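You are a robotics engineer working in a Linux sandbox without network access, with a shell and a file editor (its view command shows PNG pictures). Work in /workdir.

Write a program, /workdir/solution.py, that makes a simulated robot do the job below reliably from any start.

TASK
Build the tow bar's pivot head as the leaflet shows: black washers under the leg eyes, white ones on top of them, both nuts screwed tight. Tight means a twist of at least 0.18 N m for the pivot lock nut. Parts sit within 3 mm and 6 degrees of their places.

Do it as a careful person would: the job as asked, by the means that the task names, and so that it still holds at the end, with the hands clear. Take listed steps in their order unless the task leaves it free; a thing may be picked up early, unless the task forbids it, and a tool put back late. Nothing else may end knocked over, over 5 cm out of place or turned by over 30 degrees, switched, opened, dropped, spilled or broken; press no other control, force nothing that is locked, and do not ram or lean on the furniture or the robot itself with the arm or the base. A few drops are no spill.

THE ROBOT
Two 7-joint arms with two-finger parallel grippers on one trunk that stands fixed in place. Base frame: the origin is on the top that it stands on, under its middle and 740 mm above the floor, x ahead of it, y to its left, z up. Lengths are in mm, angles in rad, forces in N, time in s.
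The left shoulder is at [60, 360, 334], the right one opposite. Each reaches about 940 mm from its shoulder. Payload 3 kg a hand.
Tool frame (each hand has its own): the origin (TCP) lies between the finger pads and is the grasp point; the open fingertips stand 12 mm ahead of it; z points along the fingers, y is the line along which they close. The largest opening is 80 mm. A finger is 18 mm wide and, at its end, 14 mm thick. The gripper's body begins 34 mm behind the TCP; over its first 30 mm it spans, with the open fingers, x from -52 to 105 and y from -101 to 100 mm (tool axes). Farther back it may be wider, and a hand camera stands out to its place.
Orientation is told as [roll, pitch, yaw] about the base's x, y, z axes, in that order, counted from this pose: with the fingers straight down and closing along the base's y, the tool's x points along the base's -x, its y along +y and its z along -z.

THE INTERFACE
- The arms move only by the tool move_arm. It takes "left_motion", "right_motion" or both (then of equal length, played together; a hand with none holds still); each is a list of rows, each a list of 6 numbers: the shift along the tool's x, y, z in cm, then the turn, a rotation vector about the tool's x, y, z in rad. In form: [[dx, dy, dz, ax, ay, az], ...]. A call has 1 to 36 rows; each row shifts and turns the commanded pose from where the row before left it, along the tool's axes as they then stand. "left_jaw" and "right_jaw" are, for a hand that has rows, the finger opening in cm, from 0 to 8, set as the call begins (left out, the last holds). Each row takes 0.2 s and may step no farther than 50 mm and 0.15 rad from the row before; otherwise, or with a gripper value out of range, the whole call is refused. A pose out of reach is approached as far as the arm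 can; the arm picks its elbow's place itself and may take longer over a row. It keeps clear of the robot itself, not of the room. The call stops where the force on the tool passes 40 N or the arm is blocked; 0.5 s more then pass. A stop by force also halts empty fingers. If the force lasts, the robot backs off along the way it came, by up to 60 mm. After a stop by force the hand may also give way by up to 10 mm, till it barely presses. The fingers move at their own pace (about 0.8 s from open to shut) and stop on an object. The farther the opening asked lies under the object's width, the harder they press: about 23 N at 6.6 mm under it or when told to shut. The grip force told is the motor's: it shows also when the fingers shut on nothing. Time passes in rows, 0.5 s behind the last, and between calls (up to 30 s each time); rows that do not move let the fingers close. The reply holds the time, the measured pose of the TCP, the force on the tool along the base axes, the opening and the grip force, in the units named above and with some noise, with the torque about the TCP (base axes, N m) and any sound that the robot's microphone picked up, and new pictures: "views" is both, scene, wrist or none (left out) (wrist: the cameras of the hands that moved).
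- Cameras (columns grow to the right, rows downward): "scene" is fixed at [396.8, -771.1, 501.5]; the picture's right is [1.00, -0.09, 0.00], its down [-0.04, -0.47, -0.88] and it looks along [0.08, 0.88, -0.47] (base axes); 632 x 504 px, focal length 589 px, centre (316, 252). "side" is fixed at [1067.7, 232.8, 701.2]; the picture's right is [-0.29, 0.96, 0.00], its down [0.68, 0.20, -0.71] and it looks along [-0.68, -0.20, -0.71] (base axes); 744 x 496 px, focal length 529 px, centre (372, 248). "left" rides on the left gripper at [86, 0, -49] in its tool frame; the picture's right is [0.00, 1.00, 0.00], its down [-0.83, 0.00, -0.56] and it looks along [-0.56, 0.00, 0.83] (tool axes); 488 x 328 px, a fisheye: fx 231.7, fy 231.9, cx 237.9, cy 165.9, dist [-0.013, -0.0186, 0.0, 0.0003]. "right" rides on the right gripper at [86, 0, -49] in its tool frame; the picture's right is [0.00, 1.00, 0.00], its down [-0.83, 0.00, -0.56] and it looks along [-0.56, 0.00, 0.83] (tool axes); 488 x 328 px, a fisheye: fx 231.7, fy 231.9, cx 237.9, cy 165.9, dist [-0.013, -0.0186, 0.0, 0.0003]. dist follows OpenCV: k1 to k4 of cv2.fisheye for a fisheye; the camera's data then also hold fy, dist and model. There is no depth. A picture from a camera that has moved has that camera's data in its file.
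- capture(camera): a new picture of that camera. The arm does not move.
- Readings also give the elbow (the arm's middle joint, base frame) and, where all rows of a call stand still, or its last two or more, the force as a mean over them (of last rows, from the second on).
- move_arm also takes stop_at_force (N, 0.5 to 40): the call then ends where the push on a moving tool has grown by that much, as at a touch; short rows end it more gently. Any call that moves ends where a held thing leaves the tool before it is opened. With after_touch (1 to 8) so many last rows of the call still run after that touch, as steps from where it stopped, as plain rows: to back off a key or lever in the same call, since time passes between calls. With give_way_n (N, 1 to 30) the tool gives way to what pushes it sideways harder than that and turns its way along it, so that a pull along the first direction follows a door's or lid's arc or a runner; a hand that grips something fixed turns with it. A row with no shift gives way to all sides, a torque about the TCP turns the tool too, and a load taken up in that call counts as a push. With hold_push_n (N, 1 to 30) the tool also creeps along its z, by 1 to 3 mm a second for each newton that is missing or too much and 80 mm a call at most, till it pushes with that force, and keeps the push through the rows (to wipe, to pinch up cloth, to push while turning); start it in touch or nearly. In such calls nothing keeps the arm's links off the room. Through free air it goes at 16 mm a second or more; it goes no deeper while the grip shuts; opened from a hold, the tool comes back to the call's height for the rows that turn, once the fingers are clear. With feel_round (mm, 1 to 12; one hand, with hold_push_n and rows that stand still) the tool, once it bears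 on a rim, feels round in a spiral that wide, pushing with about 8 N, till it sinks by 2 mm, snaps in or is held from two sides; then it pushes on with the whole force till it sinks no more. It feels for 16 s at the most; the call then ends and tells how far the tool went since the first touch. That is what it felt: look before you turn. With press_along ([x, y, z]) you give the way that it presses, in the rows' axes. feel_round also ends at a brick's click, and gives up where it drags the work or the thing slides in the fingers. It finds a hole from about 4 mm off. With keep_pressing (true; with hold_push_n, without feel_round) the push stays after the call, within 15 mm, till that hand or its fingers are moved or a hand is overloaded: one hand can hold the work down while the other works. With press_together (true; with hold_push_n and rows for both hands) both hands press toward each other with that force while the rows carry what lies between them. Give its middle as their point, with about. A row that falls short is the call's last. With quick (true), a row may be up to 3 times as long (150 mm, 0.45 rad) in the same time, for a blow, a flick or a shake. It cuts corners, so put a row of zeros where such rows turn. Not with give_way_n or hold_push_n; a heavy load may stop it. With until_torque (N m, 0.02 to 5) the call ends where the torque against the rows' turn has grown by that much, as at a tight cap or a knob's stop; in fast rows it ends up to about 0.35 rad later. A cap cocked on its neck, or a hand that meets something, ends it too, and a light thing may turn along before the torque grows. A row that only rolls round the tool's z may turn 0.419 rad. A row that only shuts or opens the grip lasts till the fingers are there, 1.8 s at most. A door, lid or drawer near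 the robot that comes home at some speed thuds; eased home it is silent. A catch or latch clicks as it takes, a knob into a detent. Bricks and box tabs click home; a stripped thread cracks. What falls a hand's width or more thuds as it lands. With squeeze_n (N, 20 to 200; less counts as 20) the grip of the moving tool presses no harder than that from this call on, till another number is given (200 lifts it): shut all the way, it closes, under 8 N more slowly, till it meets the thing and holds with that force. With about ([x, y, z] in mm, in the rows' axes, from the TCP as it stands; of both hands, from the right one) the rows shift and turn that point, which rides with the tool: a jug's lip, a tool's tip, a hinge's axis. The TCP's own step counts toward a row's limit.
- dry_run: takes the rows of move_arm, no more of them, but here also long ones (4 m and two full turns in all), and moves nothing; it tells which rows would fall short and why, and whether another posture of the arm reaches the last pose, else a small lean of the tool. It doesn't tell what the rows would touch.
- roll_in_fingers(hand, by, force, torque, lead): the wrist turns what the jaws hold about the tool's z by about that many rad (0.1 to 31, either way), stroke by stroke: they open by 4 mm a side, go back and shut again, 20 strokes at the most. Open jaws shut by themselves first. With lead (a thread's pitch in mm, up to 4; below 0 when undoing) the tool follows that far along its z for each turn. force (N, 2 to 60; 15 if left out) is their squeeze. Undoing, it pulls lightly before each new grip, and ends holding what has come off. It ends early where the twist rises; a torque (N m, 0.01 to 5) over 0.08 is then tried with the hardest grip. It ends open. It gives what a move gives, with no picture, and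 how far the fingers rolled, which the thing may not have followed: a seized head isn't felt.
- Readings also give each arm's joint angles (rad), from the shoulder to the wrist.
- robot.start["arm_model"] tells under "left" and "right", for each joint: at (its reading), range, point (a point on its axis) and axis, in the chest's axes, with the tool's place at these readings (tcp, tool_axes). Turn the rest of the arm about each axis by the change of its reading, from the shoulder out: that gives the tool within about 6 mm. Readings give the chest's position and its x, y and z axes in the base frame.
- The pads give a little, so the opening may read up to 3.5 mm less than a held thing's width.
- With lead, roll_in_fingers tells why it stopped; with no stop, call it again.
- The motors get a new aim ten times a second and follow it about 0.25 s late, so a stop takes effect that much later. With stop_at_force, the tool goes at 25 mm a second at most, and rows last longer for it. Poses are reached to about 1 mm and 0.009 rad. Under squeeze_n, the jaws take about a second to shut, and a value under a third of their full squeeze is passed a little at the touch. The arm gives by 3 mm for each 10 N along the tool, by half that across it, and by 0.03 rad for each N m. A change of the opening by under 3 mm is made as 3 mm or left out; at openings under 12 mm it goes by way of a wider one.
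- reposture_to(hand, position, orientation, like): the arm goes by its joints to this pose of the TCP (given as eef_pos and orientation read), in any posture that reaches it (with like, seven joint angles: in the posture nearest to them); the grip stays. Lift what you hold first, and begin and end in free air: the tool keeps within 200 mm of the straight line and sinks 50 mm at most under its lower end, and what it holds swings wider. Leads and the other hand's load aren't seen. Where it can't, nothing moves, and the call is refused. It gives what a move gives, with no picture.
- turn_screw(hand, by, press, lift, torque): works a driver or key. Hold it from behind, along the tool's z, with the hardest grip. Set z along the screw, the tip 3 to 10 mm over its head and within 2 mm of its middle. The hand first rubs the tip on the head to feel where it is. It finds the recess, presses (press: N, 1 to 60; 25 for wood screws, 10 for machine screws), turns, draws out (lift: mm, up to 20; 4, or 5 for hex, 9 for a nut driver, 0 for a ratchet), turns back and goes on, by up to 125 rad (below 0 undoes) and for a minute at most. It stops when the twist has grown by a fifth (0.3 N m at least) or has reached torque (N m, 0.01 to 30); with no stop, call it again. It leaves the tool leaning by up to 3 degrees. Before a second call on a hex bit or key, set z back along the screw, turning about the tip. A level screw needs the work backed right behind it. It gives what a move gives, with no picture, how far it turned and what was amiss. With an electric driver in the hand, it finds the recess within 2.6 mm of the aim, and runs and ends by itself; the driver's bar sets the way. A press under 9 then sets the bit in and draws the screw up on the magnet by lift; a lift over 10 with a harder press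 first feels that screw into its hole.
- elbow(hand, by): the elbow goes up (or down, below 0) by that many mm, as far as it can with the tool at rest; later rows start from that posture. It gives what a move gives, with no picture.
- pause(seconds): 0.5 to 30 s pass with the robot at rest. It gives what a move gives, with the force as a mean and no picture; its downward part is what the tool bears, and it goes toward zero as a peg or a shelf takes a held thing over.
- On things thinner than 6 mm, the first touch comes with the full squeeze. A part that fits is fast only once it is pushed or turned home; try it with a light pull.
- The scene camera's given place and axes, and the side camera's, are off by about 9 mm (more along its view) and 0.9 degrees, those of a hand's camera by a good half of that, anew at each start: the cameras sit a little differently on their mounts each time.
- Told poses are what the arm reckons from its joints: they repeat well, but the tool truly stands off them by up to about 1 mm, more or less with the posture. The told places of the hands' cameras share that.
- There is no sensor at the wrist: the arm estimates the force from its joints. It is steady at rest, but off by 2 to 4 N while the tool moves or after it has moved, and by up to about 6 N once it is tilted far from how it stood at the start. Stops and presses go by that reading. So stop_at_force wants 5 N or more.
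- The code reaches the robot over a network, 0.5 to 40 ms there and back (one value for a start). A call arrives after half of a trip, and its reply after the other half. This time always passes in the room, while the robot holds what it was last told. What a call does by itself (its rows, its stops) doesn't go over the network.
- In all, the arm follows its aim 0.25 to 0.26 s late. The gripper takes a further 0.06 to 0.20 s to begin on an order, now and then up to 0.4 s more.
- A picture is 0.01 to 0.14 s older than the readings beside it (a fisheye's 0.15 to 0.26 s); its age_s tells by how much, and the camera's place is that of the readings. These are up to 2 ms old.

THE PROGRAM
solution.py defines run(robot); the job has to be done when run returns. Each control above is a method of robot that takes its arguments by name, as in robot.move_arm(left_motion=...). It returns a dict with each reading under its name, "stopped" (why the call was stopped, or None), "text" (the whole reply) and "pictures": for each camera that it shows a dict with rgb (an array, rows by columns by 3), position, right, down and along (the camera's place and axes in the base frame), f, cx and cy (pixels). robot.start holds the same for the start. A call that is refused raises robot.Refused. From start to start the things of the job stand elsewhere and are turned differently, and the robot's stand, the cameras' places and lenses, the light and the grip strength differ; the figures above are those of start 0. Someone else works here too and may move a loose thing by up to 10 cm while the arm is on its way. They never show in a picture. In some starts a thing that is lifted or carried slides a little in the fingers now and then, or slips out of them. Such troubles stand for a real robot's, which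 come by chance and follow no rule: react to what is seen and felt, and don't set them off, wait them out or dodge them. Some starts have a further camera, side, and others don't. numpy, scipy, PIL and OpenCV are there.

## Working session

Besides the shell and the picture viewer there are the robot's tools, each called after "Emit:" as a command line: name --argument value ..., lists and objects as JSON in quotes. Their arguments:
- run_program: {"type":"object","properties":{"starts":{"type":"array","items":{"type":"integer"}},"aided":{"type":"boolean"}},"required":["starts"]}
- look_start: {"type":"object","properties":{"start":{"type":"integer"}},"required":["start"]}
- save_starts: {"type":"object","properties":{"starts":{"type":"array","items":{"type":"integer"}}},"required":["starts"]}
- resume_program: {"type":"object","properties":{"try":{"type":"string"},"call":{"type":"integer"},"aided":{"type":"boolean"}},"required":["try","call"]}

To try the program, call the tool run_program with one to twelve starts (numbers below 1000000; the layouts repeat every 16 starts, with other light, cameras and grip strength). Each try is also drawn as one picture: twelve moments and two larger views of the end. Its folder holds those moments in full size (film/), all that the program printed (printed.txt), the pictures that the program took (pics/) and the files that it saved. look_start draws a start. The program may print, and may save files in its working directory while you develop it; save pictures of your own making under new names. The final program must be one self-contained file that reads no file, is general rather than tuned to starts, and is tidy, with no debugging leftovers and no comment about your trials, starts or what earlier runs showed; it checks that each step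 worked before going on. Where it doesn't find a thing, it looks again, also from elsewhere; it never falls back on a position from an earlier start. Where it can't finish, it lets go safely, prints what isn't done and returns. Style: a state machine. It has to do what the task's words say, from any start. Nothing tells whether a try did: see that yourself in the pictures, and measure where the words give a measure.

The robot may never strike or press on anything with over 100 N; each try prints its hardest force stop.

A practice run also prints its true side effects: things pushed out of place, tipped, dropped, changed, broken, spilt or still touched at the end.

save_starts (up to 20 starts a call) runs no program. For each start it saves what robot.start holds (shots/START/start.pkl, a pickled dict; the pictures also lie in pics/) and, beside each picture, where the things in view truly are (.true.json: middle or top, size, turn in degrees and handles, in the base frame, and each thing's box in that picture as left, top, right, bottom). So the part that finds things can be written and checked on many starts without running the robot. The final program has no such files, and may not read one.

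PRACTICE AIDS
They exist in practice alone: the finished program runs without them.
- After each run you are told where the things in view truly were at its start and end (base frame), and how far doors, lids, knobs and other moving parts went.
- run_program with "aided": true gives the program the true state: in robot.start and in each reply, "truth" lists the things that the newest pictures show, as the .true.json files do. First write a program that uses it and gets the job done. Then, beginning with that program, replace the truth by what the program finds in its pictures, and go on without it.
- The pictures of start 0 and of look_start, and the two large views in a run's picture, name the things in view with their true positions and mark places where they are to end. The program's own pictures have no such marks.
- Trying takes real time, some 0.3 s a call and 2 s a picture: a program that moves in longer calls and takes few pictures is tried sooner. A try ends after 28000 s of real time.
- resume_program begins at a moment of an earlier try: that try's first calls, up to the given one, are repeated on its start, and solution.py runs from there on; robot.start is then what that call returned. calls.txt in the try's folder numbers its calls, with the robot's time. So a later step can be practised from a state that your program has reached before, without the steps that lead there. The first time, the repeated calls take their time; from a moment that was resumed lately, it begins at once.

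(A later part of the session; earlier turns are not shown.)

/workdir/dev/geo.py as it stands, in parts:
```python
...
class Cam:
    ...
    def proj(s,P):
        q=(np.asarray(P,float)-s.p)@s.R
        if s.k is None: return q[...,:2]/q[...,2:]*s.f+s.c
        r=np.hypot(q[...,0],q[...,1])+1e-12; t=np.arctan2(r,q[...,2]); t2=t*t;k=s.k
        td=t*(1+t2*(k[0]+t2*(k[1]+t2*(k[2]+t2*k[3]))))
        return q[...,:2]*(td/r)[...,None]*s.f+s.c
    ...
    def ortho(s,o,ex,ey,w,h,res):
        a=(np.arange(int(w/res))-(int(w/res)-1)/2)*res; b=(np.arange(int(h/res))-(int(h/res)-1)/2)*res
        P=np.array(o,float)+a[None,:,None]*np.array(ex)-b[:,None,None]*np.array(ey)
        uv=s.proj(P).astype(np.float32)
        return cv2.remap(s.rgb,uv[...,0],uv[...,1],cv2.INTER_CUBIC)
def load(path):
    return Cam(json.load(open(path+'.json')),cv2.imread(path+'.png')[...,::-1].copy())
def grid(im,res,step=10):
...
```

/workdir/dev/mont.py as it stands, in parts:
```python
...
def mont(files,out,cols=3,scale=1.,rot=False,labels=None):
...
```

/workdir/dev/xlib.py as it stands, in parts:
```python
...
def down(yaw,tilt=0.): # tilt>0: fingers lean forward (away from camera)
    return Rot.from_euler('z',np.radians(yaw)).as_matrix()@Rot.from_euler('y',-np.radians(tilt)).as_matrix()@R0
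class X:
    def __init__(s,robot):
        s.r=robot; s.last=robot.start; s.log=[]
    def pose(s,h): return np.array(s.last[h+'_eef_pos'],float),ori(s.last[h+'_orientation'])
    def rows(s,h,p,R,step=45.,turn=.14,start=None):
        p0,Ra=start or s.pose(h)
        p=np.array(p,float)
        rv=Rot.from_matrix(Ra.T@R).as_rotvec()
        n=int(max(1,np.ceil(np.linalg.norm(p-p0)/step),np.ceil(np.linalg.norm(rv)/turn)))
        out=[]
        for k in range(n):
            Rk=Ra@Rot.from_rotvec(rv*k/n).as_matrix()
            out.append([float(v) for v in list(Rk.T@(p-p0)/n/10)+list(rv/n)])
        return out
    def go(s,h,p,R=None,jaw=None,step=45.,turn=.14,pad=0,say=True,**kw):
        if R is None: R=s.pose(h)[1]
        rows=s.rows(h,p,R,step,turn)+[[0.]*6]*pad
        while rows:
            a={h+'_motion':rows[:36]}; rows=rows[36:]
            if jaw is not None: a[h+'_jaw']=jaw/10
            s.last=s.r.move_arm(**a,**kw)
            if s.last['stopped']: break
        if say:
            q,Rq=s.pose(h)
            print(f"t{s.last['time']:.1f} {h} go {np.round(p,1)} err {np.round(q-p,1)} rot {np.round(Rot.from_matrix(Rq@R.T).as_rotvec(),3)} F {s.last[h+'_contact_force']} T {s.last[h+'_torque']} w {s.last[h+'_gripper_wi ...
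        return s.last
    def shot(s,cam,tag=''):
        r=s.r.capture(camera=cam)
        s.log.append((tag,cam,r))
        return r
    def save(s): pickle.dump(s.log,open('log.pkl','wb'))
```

View /workdir/tmp/a.png

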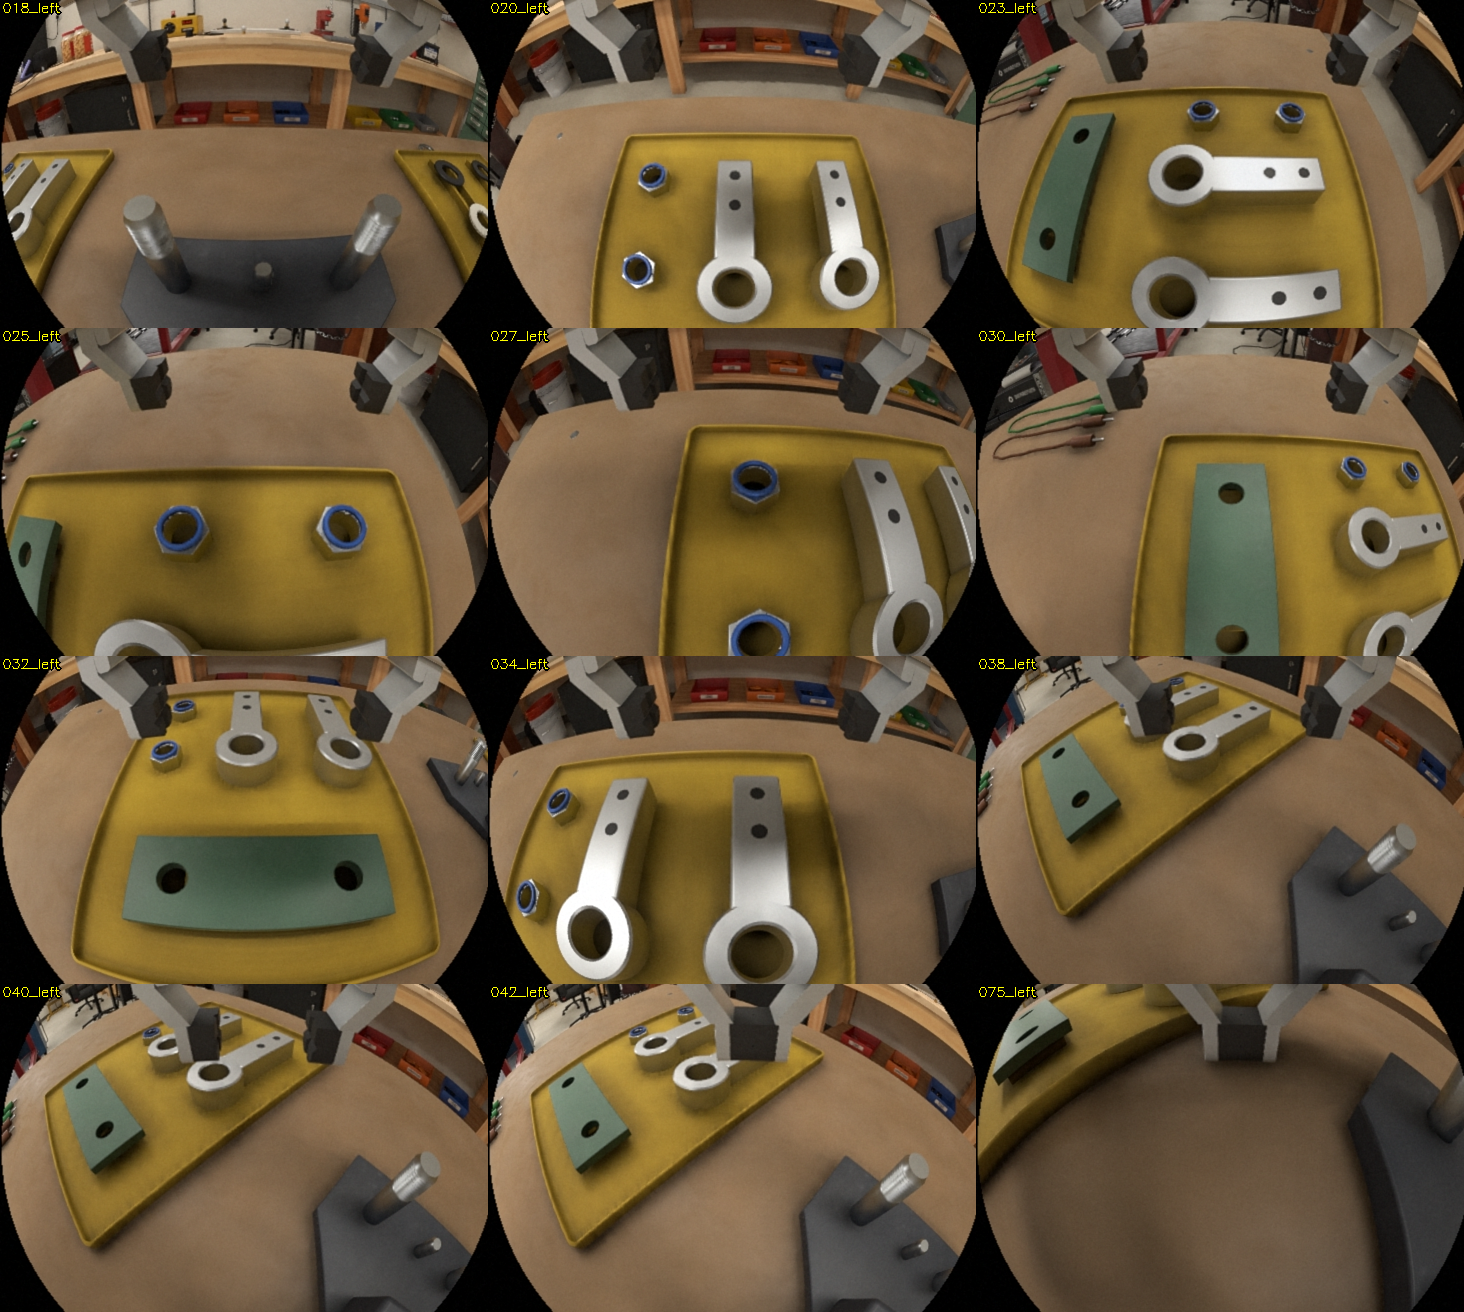

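```bash
cd /workdir; cat > dev/fit0.py <<'E'
import sys; sys.path.insert(0,'/workdir/dev')
from geo import *; from mont import mont
from scipy.optimize import least_squares
from scipy.ndimage import map_coordinates
import copy
def circle(c,r,n=48,a0=0,a1=2*np.pi):
    a=a0+(a1-a0)*(np.arange(n)+.5)/n
    N=np.stack([np.cos(a),np.sin(a),0*a],1); return np.array(c,float)+r*N, np.stack([-np.sin(a),np.cos(a),0*a],1)
def seg(a,b,n=12,m=.08):
    a=np.array(a,float);b=np.array(b,float);t=np.linspace(m,1-m,n)[:,None]
    return a+(b-a)*t, np.tile((b-a)/np.linalg.norm(b-a),(n,1))
def place(PT,x,y,yaw,z=0):
    R=Rot.from_euler('z',yaw).as_matrix(); return PT[0]@R.T+[x,y,z],PT[1]@R.T
def cat(l): return np.concatenate([a for a,b in l]),np.concatenate([b for a,b in l])
def corrected(c,m):
    k=copy.copy(c); k.p=c.p+c.R@m[:3]; k.R=c.R@Rot.from_rotvec(m[3:6]).as_matrix(); return k
def search(c,P,T,w):
    uv=c.proj(P); t=c.proj(P+.05*T)-uv; t/=np.linalg.norm(t,axis=1,keepdims=True); n=np.stack([t[:,1],-t[:,0]],1)
    s=np.arange(-w-1,w+1.01,.25)
    if not hasattr(c,'fl'): c.fl=cv2.GaussianBlur(c.rgb.astype(np.float32),(0,0),.6)
    pr=0
    for o in(-1,0,1):
        q=(uv[:,None]+s[None,:,None]*n[:,None]+o*t[:,None]).astype(np.float32)
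        pr=pr+cv2.remap(c.fl,q[...,0],q[...,1],cv2.INTER_CUBIC)/3
    g=np.linalg.norm(pr[:,4:]-pr[:,:-4],axis=2); s=s[2:-2]
    pk=(g[:,1:-1]>g[:,:-2])&(g[:,1:-1]>=g[:,2:])
    sc=g[:,1:-1]*pk*np.exp(-.5*(s[1:-1]/w)**2); i=sc.argmax(1)+1; r=np.arange(len(P))
    a,b,d=g[r,i-1],g[r,i],g[r,i+1]; off=s[i]+.25*.5*(a-d)/np.minimum(a-2*b+d,-1e-6)
    ok=(sc.max(1)>4)&(uv[:,0]>5)&(uv[:,0]<482)&(uv[:,1]>4)&(uv[:,1]<235)&(np.linalg.norm(uv-c.c,axis=1)<225)
    return uv+off[:,None]*n,n,ok
def solve(cams,model,par,free,prior={},ws=(8,5,3,2,1.5)):
    par=dict(par); keys=list(free)
    def unpack(v):
        p=dict(par);i=0
        for k in keys:
            n=np.size(par[k]); p[k]=v[i:i+n] if np.ndim(par[k]) else v[i]; i+=n
        return p
    def cam(p,j): 
        k=corrected(cams[j][1],p['m'+cams[j][0]]); k.p=k.p+p.get('d%d'%j,0); return k
    v=np.concatenate([np.atleast_1d(par[k]) for k in keys]).astype(float)
    for w in ws:
        p=unpack(v); obs=[]
        for j in range(len(cams)):
            k=cam(p,j);P,T,vis=model(p,k,j); q,n,ok=search(k,P,T,w); obs.append((q,n,ok&vis))
        def res(v):
            p=unpack(v);o=[]
            for j,(q,n,ok) in enumerate(obs):
                k=cam(p,j); P=model(p,k,j)[0]; o.append(((k.proj(P[ok])-q[ok])*n[ok]).sum(1))
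            for k,(mu,sd) in prior.items(): o.append(np.atleast_1d((p[k]-mu)/sd))
            return np.concatenate(o)
        r=least_squares(res,v,loss='cauchy',f_scale=w/5,x_scale='jac',max_nfev=12); v=r.x
    p=unpack(v); ims=[]
    for j,(q,n,ok) in enumerate(obs):
        k=cam(p,j);P,T,vis=model(p,k,j); uv=k.proj(P); im=cv2.resize(k.rgb[...,::-1],None,fx=3,fy=3,interpolation=cv2.INTER_CUBIC)
        e=((uv-q)*n).sum(1)
        for a,o,vv,ee in zip(uv,ok,vis,e):
            if vv: cv2.circle(im,tuple(int(round(x*3+1)) for x in a),1,(0,255,0) if o and abs(ee)<.5 else (0,0,255),-1)
        ims.append(im)
    print('median res',np.median(np.abs(r.fun)))
    return p,ims
E
cat > tmp/t.py <<'E'
import sys; sys.path.insert(0,'dev')
from fit0 import *
import glob
cams=[('R',load('runs/003_start0/pics/%03d_right'%i)) for i in (5,23,26,28,31)]+[('L',load(f[:-4])) for f in sorted(glob.glob('runs/004_start0/pics/*left.png'))[1:8]]
def model(p,k,j):
    a=p['a']; W=p['W'];zt=p['zt']
    poly=[(-W,p['y0']),(W,p['y0']),(W,p['y1']),(p['x2'],p['y2']),(-p['x2'],p['y2']),(-W,p['y1'])]
    L=[circle((-a,0,p['zb']),p['rb'],24),circle((a,0,p['zb']),p['rb'],24),circle((0,p['yp'],p['zp']),p['rp'],16)]
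    n0=sum(len(l[0]) for l in L)
    for i in (0,1,2,4,5): L.append(seg(poly[i]+(zt,),poly[(i+1)%6]+(zt,),16))
    B=[(-p['bw'],p['by0']),(p['bw'],p['by0']),(p['bw'],p['by1']),(-p['bw'],p['by1'])]
    for i in (0,1,2,3): L.append(seg(B[i]+(p['bz'],),B[(i+1)%4]+(p['bz'],),16))
    n1=sum(len(l[0]) for l in L)
    B=[(-p['lw'],p['ly0']),(p['lw'],p['ly0']),(p['lw'],p['ly1']),(-p['lw'],p['ly1'])]
    for i in range(4): L.append(seg(B[i]+(p['lz'],),B[(i+1)%4]+(p['lz'],),8))
    P,T=place(cat(L),*p['yoke'])
    N=np.cross(T,[0,0,1]); vis=((k.p-P)*N).sum(1)<0; vis[:n0]=True; vis[n1:]=True
    return P,T,vis
par=dict(mR=np.zeros(6),mL=np.zeros(6),yoke=np.array([441,-2,np.pi/4]),a=46,W=78,zt=10,y0=-30,y1=22,x2=32,y2=66,zb=73,rb=7,yp=0,zp=30,rp=4,bw=25,by0=50,by1=165,bz=50,lw=21,ly0=93,ly1=108,lz=50)
p,ims=solve(cams,model,par,['mR','mL','yoke'],ws=(14,10,8,6))
fr=[k for k in par if k not in('zb',)]
for j in range(len(cams)): p['d%d'%j]=np.zeros(3); 
p,ims=solve(cams,model,p,fr,ws=(6,4,3,2))
p,ims=solve(cams,model,p,fr+['d%d'%j for j in range(len(cams))],prior={'d%d'%j:(0,.3) for j in range(len(cams))},ws=(2,1.5,1.5))
for k,v in p.items(): print(k,np.round(v,4 if k[0]=='m' or k=='yoke' else 2),end='; ')
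pickle.dump(p,open('tmp/cal0.pkl','wb'))
mont([ims[i] for i in (2,3,5,7)],'tmp/a.png',2,.55)
E
time python3 tmp/t.py
```

```text
median res 0.8146800480753209
median res 0.32874951379163836
median res 0.15224539159886258
mR [-7.5910e-01 -3.1348e+00 -4.0754e+00 -2.7000e-03 -5.1000e-03 -1.4000e-03]; mL [ 1.00884e+01 -9.89700e-01  9.50290e+00 -4.90000e-03  2.00000e-04
 -1.80000e-03]; yoke [445.3784  -1.7691   0.7856]; a 46.17; W 78.36; zt 10.76; y0 -32.3; y1 21.91; x2 -16.84; y2 117.09; zb 73; rb 6.44; yp -0.05; zp 31.86; rp 3.85; bw 25.0; by0 48.4; by1 164.78; bz 48.65; lw 20.15; ly0 92.81; ly1 107.17; lz 51.58; d0 [-0.06  0.    0.  ]; d1 [ 0.15 -0.02  0.36]; d2 [0.   0.13 0.06]; d3 [-0.02  4.63 -0.14]; d4 [ 4.62  4.61 -0.03]; d5 [ 0.53 -0.08  0.67]; d6 [ 0.13  0.05 -0.23]; d7 [ 6.14  0.   -0.  ]; d8 [0.02 6.26 0.29]; d9 [3.16 7.53 0.46]; d10 [-0.38  0.45 -0.02]; d11 [-0.04 -0.21 -0.  ]; 
real	0m14.787s
user	0m20.933s
sys	0m0.322s
```

View /workdir/tmp/a.png

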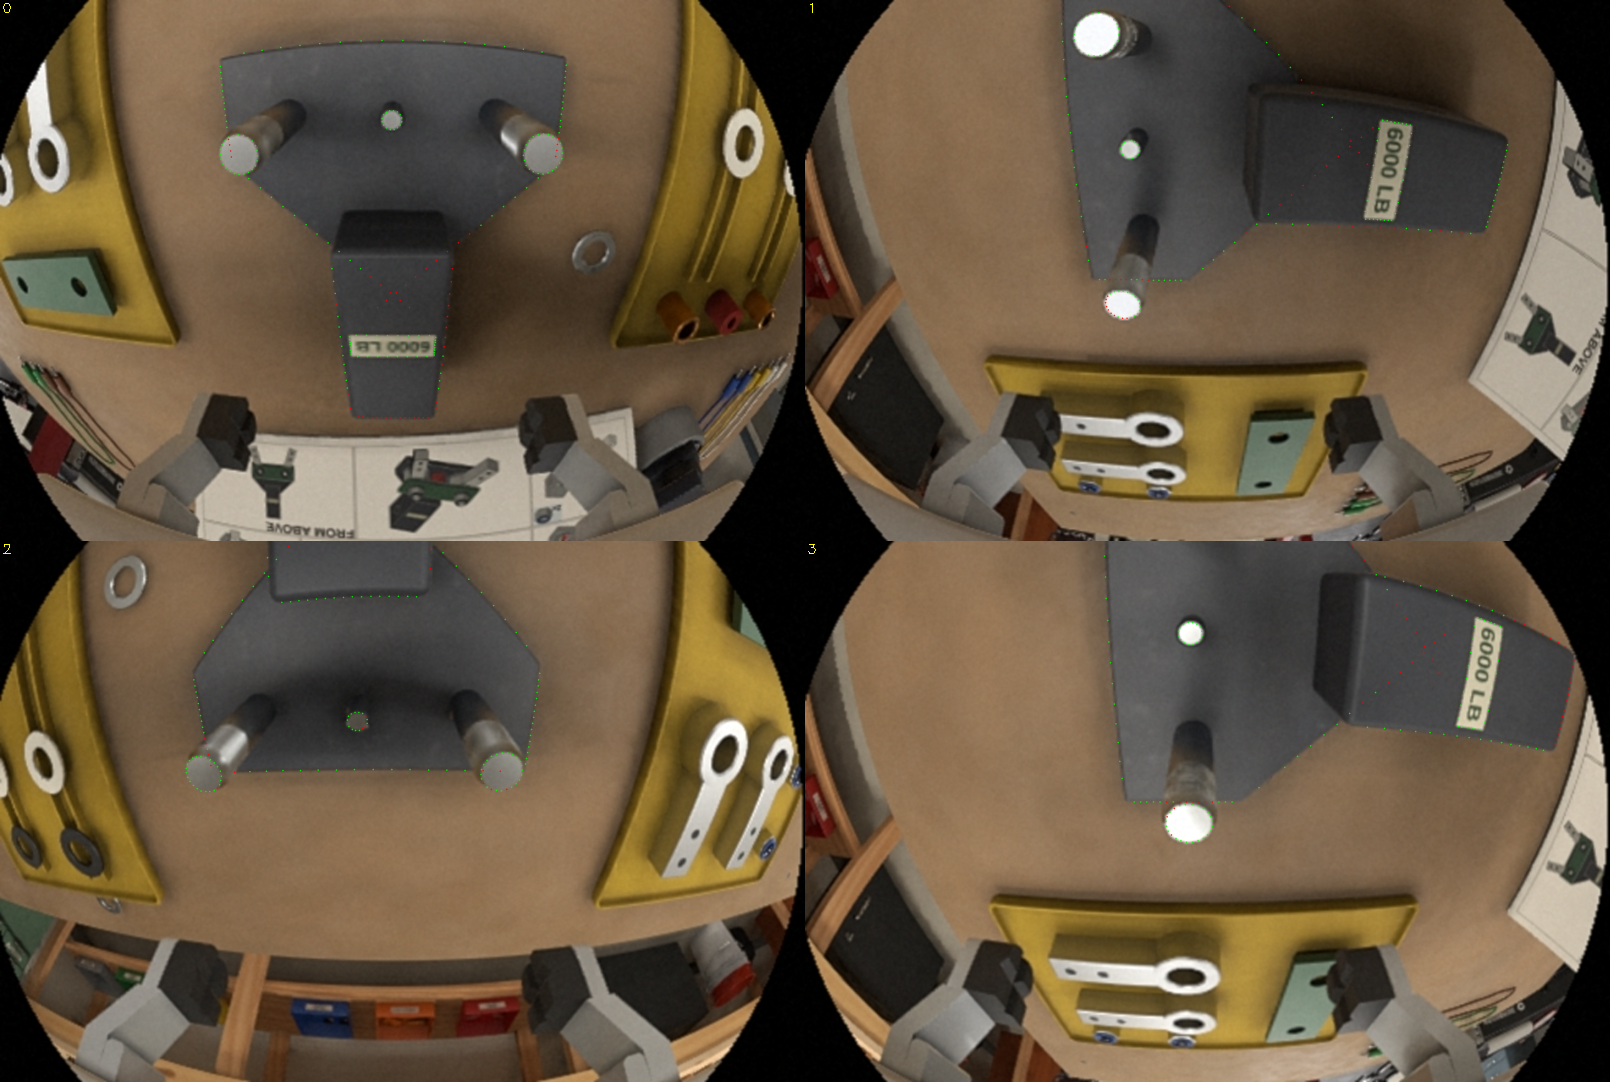

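```bash
cd /workdir; python3 - <<'E'
s=open('dev/fit0.py').read()
s=s.replace("""        r=least_squares(res,v,loss='cauchy',f_scale=w/5,x_scale='jac',max_nfev=12); v=r.x
""","""        nobs=sum(o[2].sum() for o in obs)
        for it in range(2):
            r0=res(v); J=np.stack([(res(v+1e-4*e)-r0)/1e-4 for e in np.eye(len(v))],1)
            d=np.zeros(len(v))
            for _ in range(5):
                W=1/(1+((r0+J@d)/(w/4))**2); W[nobs:]=1
                d=-np.linalg.solve(J.T@(J*W[:,None])+1e-3*np.eye(len(v)),J.T@(W*r0))
            v=v+d
""").replace("np.abs(r.fun)","np.abs(res(v))")
open('dev/fit0.py','w').write(s)
s=open('tmp/t.py').read()
s=s.replace("zt=10,y0=-30,y1=22,x2=32,y2=66,zb=73,rb=7,yp=0,zp=30,rp=4,bw=25,by0=50,by1=165,bz=50,lw=21,ly0=93,ly1=108,lz=50","zt=10,y0=-32,y1=22,x2=32,y2=67,zb=73,rb=6.5,yp=0,zp=31,rp=3.9,bw=25,by0=48.5,by1=165,bz=49,lw=20,ly0=93,ly1=107,lz=51").replace("[441,-2,","[443,-4,")
s=s.replace("ws=(14,10,8,6)","ws=(20,20,14,10,8,6,4)").replace("not in('zb',)","not in('zb','x2')")
s=s.replace("mont([","print([(j,np.round(c.p)) for j,(h,c) in enumerate(cams)])\nmont([")
open('tmp/t.py','w').write(s)
E
time python3 tmp/t.py
```

```text
median res 0.5032669943158194
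median res 0.3384647267355683
median res 0.16419519802482938
mR [ 2.8825e+00 -3.0986e+00 -3.9883e+00 -1.2000e-03 -8.1000e-03  3.8000e-03]; mL [ 6.1088e+00 -8.5320e-01  9.5367e+00 -3.7000e-03 -3.2000e-03  3.3000e-03]; yoke [442.5058  -4.5754   0.7796]; a 46.1; W 78.38; zt 10.54; y0 -32.34; y1 21.88; x2 32; y2 68.18; zb 73; rb 6.44; yp -0.07; zp 31.71; rp 3.86; bw 25.02; by0 48.39; by1 164.78; bz 48.49; lw 20.14; ly0 92.79; ly1 107.18; lz 51.38; d0 [-0.04 -0.24 -0.  ]; d1 [-0.32 -0.09  0.16]; d2 [-0.41 -0.08  0.03]; d3 [-0.18 -0.37 -0.15]; d4 [-0.4  -0.59 -0.03]; d5 [ 0.68 -0.01  0.32]; d6 [ 0.19  0.16 -0.29]; d7 [ 0.36  0.09 -0.1 ]; d8 [0.01 0.43 0.06]; d9 [0.21 0.38 0.2 ]; d10 [-0.04  0.47 -0.13]; d11 [-0.07 -0.15 -0.04]; [(0, array([502.,  68., 308.])), (1, array([460., -21., 248.])), (2, array([460., -21., 179.])), (3, array([399., -10., 179.])), (4, array([400.,  41., 179.])), (5, array([408.,  41., 178.])), (6, array([419.,  20., 149.])), (7, array([429., -21., 168.])), (8, array([461.,   9., 168.])), (9, array([506.,  10., 179.])), (10, array([399.,  40., 249.])), (11, array([401.,  38., 136.]))]
real	0m4.884s
user	0m6.349s
sys	0m0.191s
```

```bash
cd /workdir; cat > tmp/t2.py <<'E'
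import sys; sys.path.insert(0,'dev')
from fit0 import *
import glob
cal=pickle.load(open('tmp/cal0.pkl','rb'))
R=[('R',load('runs/003_start0/pics/%03d_right'%i)) for i in (33,36)]
L={i:('L',load('runs/004_start0/pics/%03d_left'%i)) for i in (20,23,25,27,30,32,34)}
out=[]
def ring(cams,c,ro,ri,name):
    def model(p,k,j):
        P,T=cat([circle(p['c'],p['ro'],48),circle(p['c'],p['ri'],36)])
        N=np.cross(T,[0,0,1]); N[48:]*=-1
        return P,T,np.ones(len(P),bool)
    p,ims=solve(cams,model,dict(mR=cal['mR'],mL=cal['mL'],c=np.array(c,float),ro=ro,ri=ri),['c','ro','ri'],prior={'c':(np.array(c),np.array([9,9,.05]))},ws=(3,2,1.5,1.5))
    print(name,np.round(p['c'],2),round(p['ro'],2),round(p['ri'],2))
    k=corrected(cams[0][1],cal['m'+cams[0][0]])
    out.append(grid(k.ortho(p['c'],[1,0,0],[0,1,0],60,60,.2),.2,5)[...,::-1])
ring(R[:1],(219,-64,35),12,8.5,'bush');ring(R[:1],(134,-148,35),12,8.5,'bush');ring(R[:1],(177,-106,32),13,4.5,'bump')
ring(R[1:],(301,-166,17),23,12.5,'white');ring(R[1:],(354,-219,17),23,12.5,'black');ring(R[1:],(388,-278,3),15,8.5,'w')
ring([L[34]],(614-24.4,110+24.4,27),23,12.5,'eye')
ring([L[25]],(696,229,20),11,8,'nut')
ring([L[32]],(569-32.5,251-32.5,21),8.5,8.5,'platehole')
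ring([L[30]],(569+32.5,251+32.5,21),8.5,8.5,'platehole')
mont(out,'tmp/a.png',5)
ex=np.array([1,1,0])/2**.5;ey=np.array([-1,1,0])/2**.5
k=corrected(L[34][1],cal['mL']);k2=corrected(L[32][1],cal['mL'])
mont([grid(k.ortho([614,110,27],ey,-ex,160,70,.2),.2,5)[...,::-1],grid(k2.ortho([569,251,21],ex,ey,160,70,.2),.2,5)[...,::-1]],'tmp/b.png',2)
E
time python3 tmp/t2.py
```

```text
median res 0.14865351888924783
bush [219.85 -63.8   35.  ] 11.47 8.69
median res 0.16193626143548787
bush [ 134.26 -148.22   35.  ] 11.09 8.91
median res 0.2288508028505735
bump [ 177.05 -105.85   32.  ] 12.74 5.5
median res 0.16542649090390069
white [ 300.52 -166.71   17.  ] 22.7 12.33
median res 0.16275144046763723
black [ 353.2  -219.66   17.  ] 22.22 12.85
median res 0.210355396145088
w [ 387.05 -278.68    3.  ] 14.18 8.85
median res 0.26844789701739685
eye [590.19 134.25  27.  ] 22.63 12.83
median res 0.2571766138198991
nut [695.3  228.85  20.  ] 10.78 8.43
median res 0.09092155030022112
platehole [536.14 218.04  21.  ] 8.55 8.56
median res 0.1026234745203337
platehole [601.54 282.38  21.  ] 8.58 8.59
real	0m0.829s
user	0m0.926s
sys	0m0.109s
```

View /workdir/tmp/a.png

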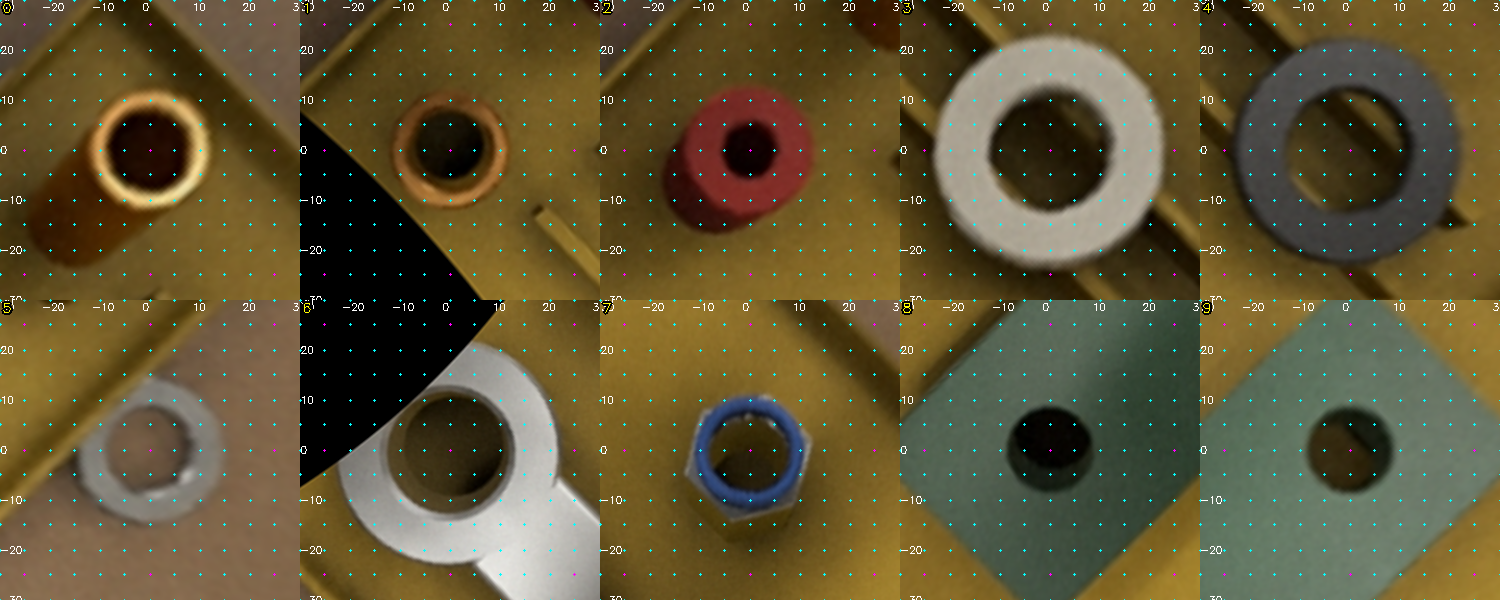

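View /workdir/tmp/b.png

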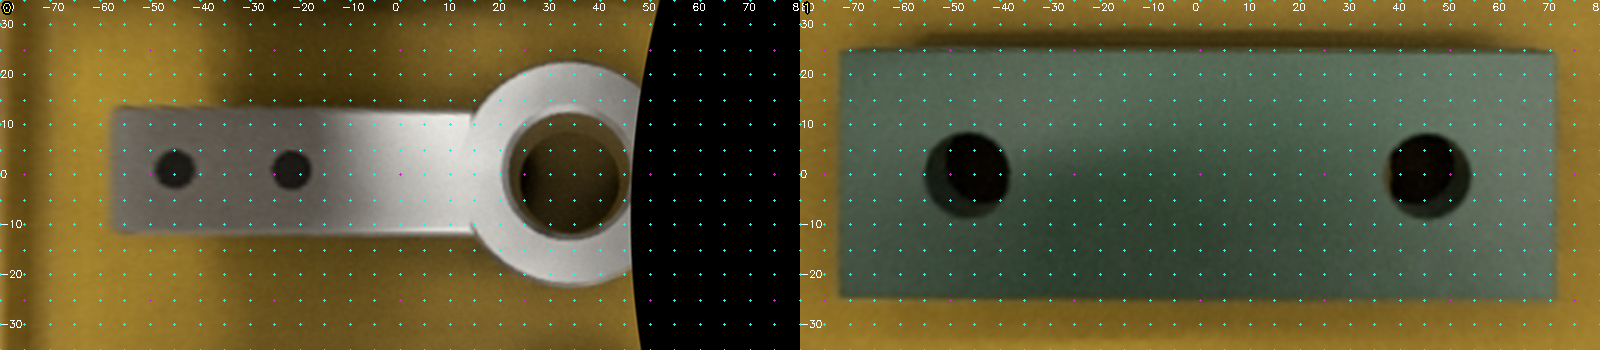

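```bash
cd /workdir; python3 - <<'E'
s=open('dev/xlib.py').read()
s=s.replace("s.log=[]","s.log=[]; s.cmd={h:s.pose(h) for h in('left','right')}")
s=s.replace("start or s.pose(h)","start or s.cmd[h]").replace("if R is None: R=s.pose(h)[1]","if R is None: R=s.cmd[h][1]\n        p=np.array(p,float); p0=s.cmd[h][0]")
s=s.replace("        if say:\n","""        s.cmd[h]=(p,R)
        if s.last['stopped']:
            d=(p-p0)/(np.linalg.norm(p-p0)+1e-9); s.cmd[h]=(p0+d*((s.pose(h)[0]-p0)@d),R)
        if 'hold_push_n' in kw: s.cmd[h]=(s.pose(h)[0],R)
        if say:
""").replace("stop {s.last['stopped']}","stop {(s.last['stopped'] or '')[:60]}")
open('dev/xlib.py','w').write(s)
E
cat > dev/e3.py <<'E'
def run(robot):
    x=X(robot); rng=np.random.default_rng(0); D=[]
    try:
        x.go('left',[500,560,380],down(0),say=False)
        c=np.array([475.3,28.2,110])
        for k in range(60):
            p=c+rng.uniform(-3,3,3); yaw=45+rng.uniform(-1,1)
            x.go('right',p,down(yaw),say=False,pad=k%2)
            D.append(list(p)+[np.radians(yaw)]+x.last['right_eef_pos']+x.last['right_orientation']+x.last['right_joint angles'])
        np.save('q.npy',D)
        x.go('right',[475.3,28.2,50],down(45),jaw=50)
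        x.go('right',[475.3,28.2,25],down(45),step=1.5,stop_at_force=6)
        x.shot('right');x.shot('side')
        x.go('right',[475.3,28.2,110],down(45),jaw=50)
        x.go('right',[475.3,28.2,110],down(135),jaw=30)
        x.go('right',[475.3,28.2,50],down(135))
        x.go('right',[475.3,28.2,25],down(135),step=1.5,stop_at_force=6)
        x.shot('right');x.shot('side')
        x.go('right',[475.3,28.2,110],down(135))
        x.go('right',[475.3+25.5,28.2-25.5,110],down(135))
        x.go('right',[475.3+25.5,28.2-25.5,50],down(135))
        x.go('right',[475.3+25.5,28.2-25.5,25],down(135),step=1.5,stop_at_force=6)
        x.shot('right');x.shot('side')
        x.go('right',[475.3+25.5,28.2-25.5,110],down(135))
    finally: x.save()
E
cat dev/xlib.py dev/e3.py > solution.py
```

```text
(no output)
```

Emit:
run_program --starts '[0]'

```text
start 0: the program ran to its end; ended at 73 s after 78 calls; force stops 0; side effects: none; picture: runs/005_start0/film.png
truly, at the start (base frame, mm): tow bar yoke middle [396.0, 43.0, 37.0], turned 45.0 degrees; pivot bushing middle [134.0, -148.0, 20.0], turned 45.0 degrees; black thrust washer middle [290.0, -283.0, 15.0], turned 45.0 degrees; leg eye middle [614.0, 110.0, 16.0], turned 45.0 degrees; white thrust washer middle [237.0, -230.0, 15.0], turned 45.0 degrees; pivot bolt washer middle [388.0, -278.0, 2.0], turned 96.0 degrees; pivot bushing middle [219.0, -64.0, 20.0], turned 45.0 degrees; black thrust washer middle [354.0, -219.0, 15.0], turned 45.0 degrees; leg eye middle [668.0, 164.0, 16.0], turned 45.0 degrees; white thrust washer middle [301.0, -166.0, 15.0], turned 45.0 degrees; pivot bolt washer middle [304.0, -35.0, 2.0], turned -50.0 degrees; leg bumper middle [177.0, -106.0, 18.0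], turned 45.0 degrees; yoke top plate middle [569.0, 251.0, 17.0], turned 45.0 degrees; pivot lock nut middle [749.0, 176.0, 12.0], turned 45.0 degrees; pivot lock nut middle [696.0, 229.0, 12.0], turned 45.0 degrees; pivot leg tray middle [629.0, 191.0, 7.0], turned 45.0 degrees
truly, at the end (base frame, mm): tow bar yoke middle [396.0, 43.0, 37.0], turned 45.0 degrees; pivot bushing middle [134.0, -148.0, 20.0], turned 45.0 degrees; black thrust washer middle [290.0, -283.0, 15.0], turned 45.0 degrees; leg eye middle [614.0, 110.0, 16.0], turned 45.0 degrees; white thrust washer middle [237.0, -230.0, 15.0], turned 45.0 degrees; pivot bolt washer middle [388.0, -278.0, 2.0], turned 96.0 degrees; pivot bushing middle [219.0, -64.0, 20.0], turned 45.0 degrees; black thrust washer middle [354.0, -219.0, 15.0], turned 45.0 degrees; leg eye middle [668.0, 164.0, 16.0], turned 45.0 degrees; white thrust washer middle [301.0, -166.0, 15.0], turned 45.0 degrees; pivot bolt washer middle [304.0, -35.0, 2.0], turned -50.0 degrees; leg bumper middle [177.0, -106.0, 18.0], turned 45.0 degrees; yoke top plate middle [569.0, 251.0, 17.0], turned 45.0 degrees; pivot lock nut middle [749.0, 176.0, 12.0], turned 45.0 degrees; pivot lock nut middle [696.0, 229.0, 12.0], turned 45.0 degrees; pivot leg tray middle [629.0, 191.0, 7.0], turned 45.0 degrees
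t55.6 right go [475.3  28.2  50. ] err [-0.2 -0.1 -0.5] rot [-0.006 -0.003 -0.001] F [-1.3, 1.2, 0.4] T [-0.07, -0.21, -0.02] w 50.0 g 0.1 stop 
t58.3 right go [475.3  28.2  25. ] err [-0.2  1.1 13.9] rot [-0.004 -0.004 -0.001] F [-0.4, 0.3, -0.4] T [0.02, -0.17, 0.07] w 50.0 g 0.1 stop stopped in row 11 (right hand): the force on the tool change
t59.5 right go [475.3  28.2 110. ] err [-0.6  0.4 -0.2] rot [ 0.002 -0.002 -0.001] F [-0.7, -0.2, -1.2] T [0.09, -0.16, 0.01] w 50.0 g 0.1 stop 
t62.4 right go [475.3  28.2 110. ] err [-0.2  0.4 -0.4] rot [-0.001 -0.001  0.002] F [0.8, 1.4, -0.1] T [-0.12, 0.04, 0.1] w 30.0 g 0.0 stop 
t63.4 right go [475.3  28.2  50. ] err [-0.3  0.9 -0.2] rot [-0.003 -0.     0.002] F [0.9, 1.6, -2.0] T [-0.16, 0.05, 0.04] w 30.0 g 0.1 stop 
t65.8 right go [475.3  28.2  25. ] err [-0.8  0.7 13.8] rot [-0.001 -0.001  0.002] F [-2.3, 1.0, -0.9] T [-0.04, -0.26, 0.08] w 30.0 g 0.1 stop stopped in row 9 (right hand): the force on the tool changed
t66.8 right go [475.3  28.2 110. ] err [ 0.   0.3 -0.1] rot [-0.001 -0.001 -0.   ] F [0.4, 1.1, 0.1] T [-0.16, -0.03, -0.03] w 30.0 g 0.0 stop 
t67.6 right go [500.8   2.7 110. ] err [-0.7  0.1 -0.3] rot [0.    0.    0.003] F [-0.5, 0.3, -0.1] T [-0.02, 0.03, -0.01] w 30.0 g 0.0 stop 
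t68.5 right go [500.8   2.7  50. ] err [-0.7  0.1 -0.2] rot [-0.003  0.    -0.   ] F [-0.7, 0.5, 0.7] T [-0.16, -0.09, 0.01] w 30.0 g 0.1 stop 
t72.4 right go [500.8   2.7  25. ] err [ 0.1 -0.1  3.3] rot [0.    0.    0.002] F [0.8, 0.4, -0.4] T [0.01, 0.15, -0.01] w 30.0 g 0.0 stop stopped in row 17 (right hand): the force on the tool change
t73.5 right go [500.8   2.7 110. ] err [-0.5 -0.3 -0.1] rot [-0.003 -0.003  0.002] F [0.4, -0.7, -2.0] T [0.02, 0.05, -0.04] w 30.0 g 0.1 stop
```

```bash
cd /workdir; python3 -c "
import numpy as np
D=np.load('runs/005_start0/q.npy'); np.set_printoptions(linewidth=200,suppress=True,precision=3)
for i in range(3): print(np.sort(D[:,4+i]))
e=D[:,4:7]-D[:,:3];print(e.mean(0),e.std(0),np.abs(e).max(0))
print(np.sort(D[:,9]));print(D[:10,7:9].T)
"
```

```text
[471.7 472.2 472.4 472.5 472.6 472.7 472.8 472.9 473.  473.  473.2 473.2 473.6 473.7 474.  474.1 474.2 474.2 474.3 474.4 474.5 474.5 474.5 474.6 474.7 474.8 474.9 475.  475.  475.1 475.1 475.4 475.5
 475.6 475.7 475.8 475.8 475.8 475.9 476.  476.  476.  476.1 476.3 476.4 476.5 476.6 476.6 476.9 476.9 477.  477.  477.1 477.2 477.3 477.4 477.5 477.5 477.9 478.1]
[25.4 25.4 25.7 26.  26.  26.  26.1 26.2 26.3 26.4 26.6 26.6 26.7 26.7 26.9 27.  27.  27.  27.  27.1 27.3 27.7 28.1 28.1 28.4 28.4 28.5 28.5 28.6 28.6 28.7 28.7 28.9 29.3 29.4 29.4 29.5 29.6 29.6
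 29.6 29.7 29.8 29.8 29.9 30.  30.2 30.2 30.3 30.3 30.3 30.4 30.4 30.6 30.7 31.  31.  31.  31.1 31.1 31.1]
[107.1 107.3 107.7 107.7 107.7 107.7 107.8 107.9 108.  108.2 108.3 108.3 108.4 108.6 108.6 108.7 108.8 109.1 109.2 109.3 109.7 109.8 109.9 110.  110.  110.3 110.4 110.4 110.5 110.6 110.7 110.8 110.8
 111.2 111.3 111.4 111.5 111.6 111.7 111.9 111.9 112.  112.  112.1 112.1 112.1 112.2 112.5 112.6 112.6 112.6 112.6 112.7 112.7 112.7 112.8 112.9 113.  113.1 113.4]
[-0.179  0.173  0.056] [0.395 0.237 0.265] [1.241 0.635 0.846]
[0.768 0.768 0.77  0.77  0.77  0.77  0.77  0.771 0.772 0.776 0.776 0.777 0.778 0.778 0.779 0.779 0.779 0.779 0.78  0.782 0.784 0.784 0.784 0.784 0.784 0.784 0.785 0.785 0.785 0.786 0.787 0.787 0.787
 0.787 0.787 0.787 0.789 0.789 0.791 0.792 0.792 0.794 0.794 0.796 0.796 0.796 0.796 0.796 0.796 0.801 0.801 0.803 0.803 0.803 0.803 0.803 0.803 0.803 0.804 0.805]
[[0.    0.002 0.002 0.002 0.002 0.002 0.002 0.002 0.002 0.002]
 [0.004 0.002 0.002 0.002 0.002 0.002 0.002 0.002 0.002 0.002]]
```

```bash
cd /workdir; cat > dev/e4.py <<'E'
def truth(x,name):
    r=x.r.capture(camera='side')
    print('   TRUTH',[(t['centre'],t['yaw'],t['tilt']) for t in r['truth'] if name in t['name']],[(t['centre'],t['yaw']) for t in r['truth'] if 'bar yoke' in t['name']])
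def fine(x,h,p,R):
    p=np.array(p,float); a=p.copy()
    for k in range(5):
        x.go(h,a,R,say=False); e=(x.pose(h)[0]-p)*[1,1,0]
        if np.linalg.norm(e)<.35: break
        a=a-e*.8
    print('   fine',k,np.round(e,2)); return a
def pick(x,h,xy,z,yaw,w):
    x.go(h,[*xy,120],down(yaw),jaw=w+16,say=False)
    x.go(h,[*xy,z+15],down(yaw),say=False)
    x.go(h,[*xy,z],down(yaw),step=3,stop_at_force=8)
    x.go(h,[*xy,z],down(yaw),jaw=0,pad=3)
    x.go(h,[*xy,z+15],down(yaw),step=5,say=False)
    x.go(h,[*xy,125],down(yaw))
def put(x,h,xy,zs,zend,yaw,w,rel=True):
    R=down(yaw)
    x.go(h,[*xy,125],R,say=False)
    x.go(h,[*xy,zs[0]+5],R,say=False)
    a=fine(x,h,[*xy,zs[0]+4],R); x.shot(h,'above')
    x.go(h,[a[0],a[1],zend],R,step=2,stop_at_force=6)
    if x.last['stopped'] and x.pose(h)[0][2]>zend+3:
        x.shot(h,'stuck')
        x.last=x.r.move_arm(**{h+'_motion':[[0]*6]*3},hold_push_n=8,feel_round=3); print('   FEEL',x.last['time'],x.last['stopped'],x.pose(h)[0],[l for l in x.last['text'].split('\n') if not l.startswith(('left_','right_','chest','time','truth'))])
        x.cmd[h]=(x.pose(h)[0],R)
        a=x.cmd[h][0]
        x.go(h,[a[0],a[1],zend],R,step=2,stop_at_force=6)
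    if not rel: return
    x.go(h,x.cmd[h][0],R,jaw=w+8,pad=2); x.shot(h,'released')
    x.go(h,[*xy,125],R,say=False)
def run(robot):
    x=X(robot)
    ex=np.array([1,1])/2**.5; ey=np.array([-1,1])/2**.5
    try:
        x.go('left',[500,560,380],down(0),say=False)
        O=np.array([442.8,-4.2]);h='right'
        print('bumper');pick(x,h,(177.05,-105.85),35,45,26); put(x,h,O,[32+31],41,45,26); truth(x,'bumper')
        for s,p in((1,(219.3,-63.8)),(-1,(134.26,-148.2))):
            print('bush');pick(x,h,p,37,45,24); put(x,h,O+s*46*ex,[73+33],42,45,24); truth(x,'bush')
        for s,p in((1,(353.5,-219.5)),(-1,(290,-283))):
            print('black');pick(x,h,p,22,135,46); put(x,h,O+s*46*ex,[41+9],42,45,46); truth(x,'black')
        x.go('right',[450,-450,350],down(0),say=False)
        O=np.array([442.4,-4.6]);h='left'
        for s,p in((1,(667.5,163.5)),(-1,(614,110))):
            a=np.radians(-45+18*s); d=np.array([np.cos(a),np.sin(a)])
            print('leg');pick(x,h,p,28,-45,25); put(x,h,O+s*46*ex+34.3*d,[41+24],36,-45+18*s,25); truth(x,'leg eye')
        x.go('left',[500,560,380],down(0),say=False)
        O=np.array([442.8,-4.2]);h='right'
        for s,p in((1,(300.7,-166.5)),(-1,(237,-230))):
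            print('white');pick(x,h,p,23.5,135,46); put(x,h,O+s*46*ex,[45+9],46,45,46); truth(x,'white')
        x.go('right',[450,-450,350],down(0),say=False)
        O=np.array([442.4,-4.6]);h='left'
        print('plate');pick(x,h,(568.85,250.3),25,45,50); put(x,h,O,[73+12],50,45,50); truth(x,'plate')
        x.go('left',[500,560,380],down(0),say=False)
        O=np.array([442.8,-4.2]);h='right'
        for s,p in((1,(304,-35)),(-1,(387.5,-278.4))):
            print('washer');pick(x,h,p,11,135 if s>0 else 135,30) if s<0 else pick(x,h,p,11,45,30); put(x,h,O+s*46*ex,[73+13],60,45,30); truth(x,'bolt washer')
        x.go('right',[450,-450,350],down(0),say=False)
        O=np.array([442.4,-4.6]);h='left'
        print('nut');pick(x,h,(695.5,229),21,-45,24); put(x,h,O+46*ex,[73+17],80,-45,24,False); truth(x,'nut')
    finally: x.save()
E
cat dev/xlib.py dev/e4.py > solution.py
```

```text
(no output)
```

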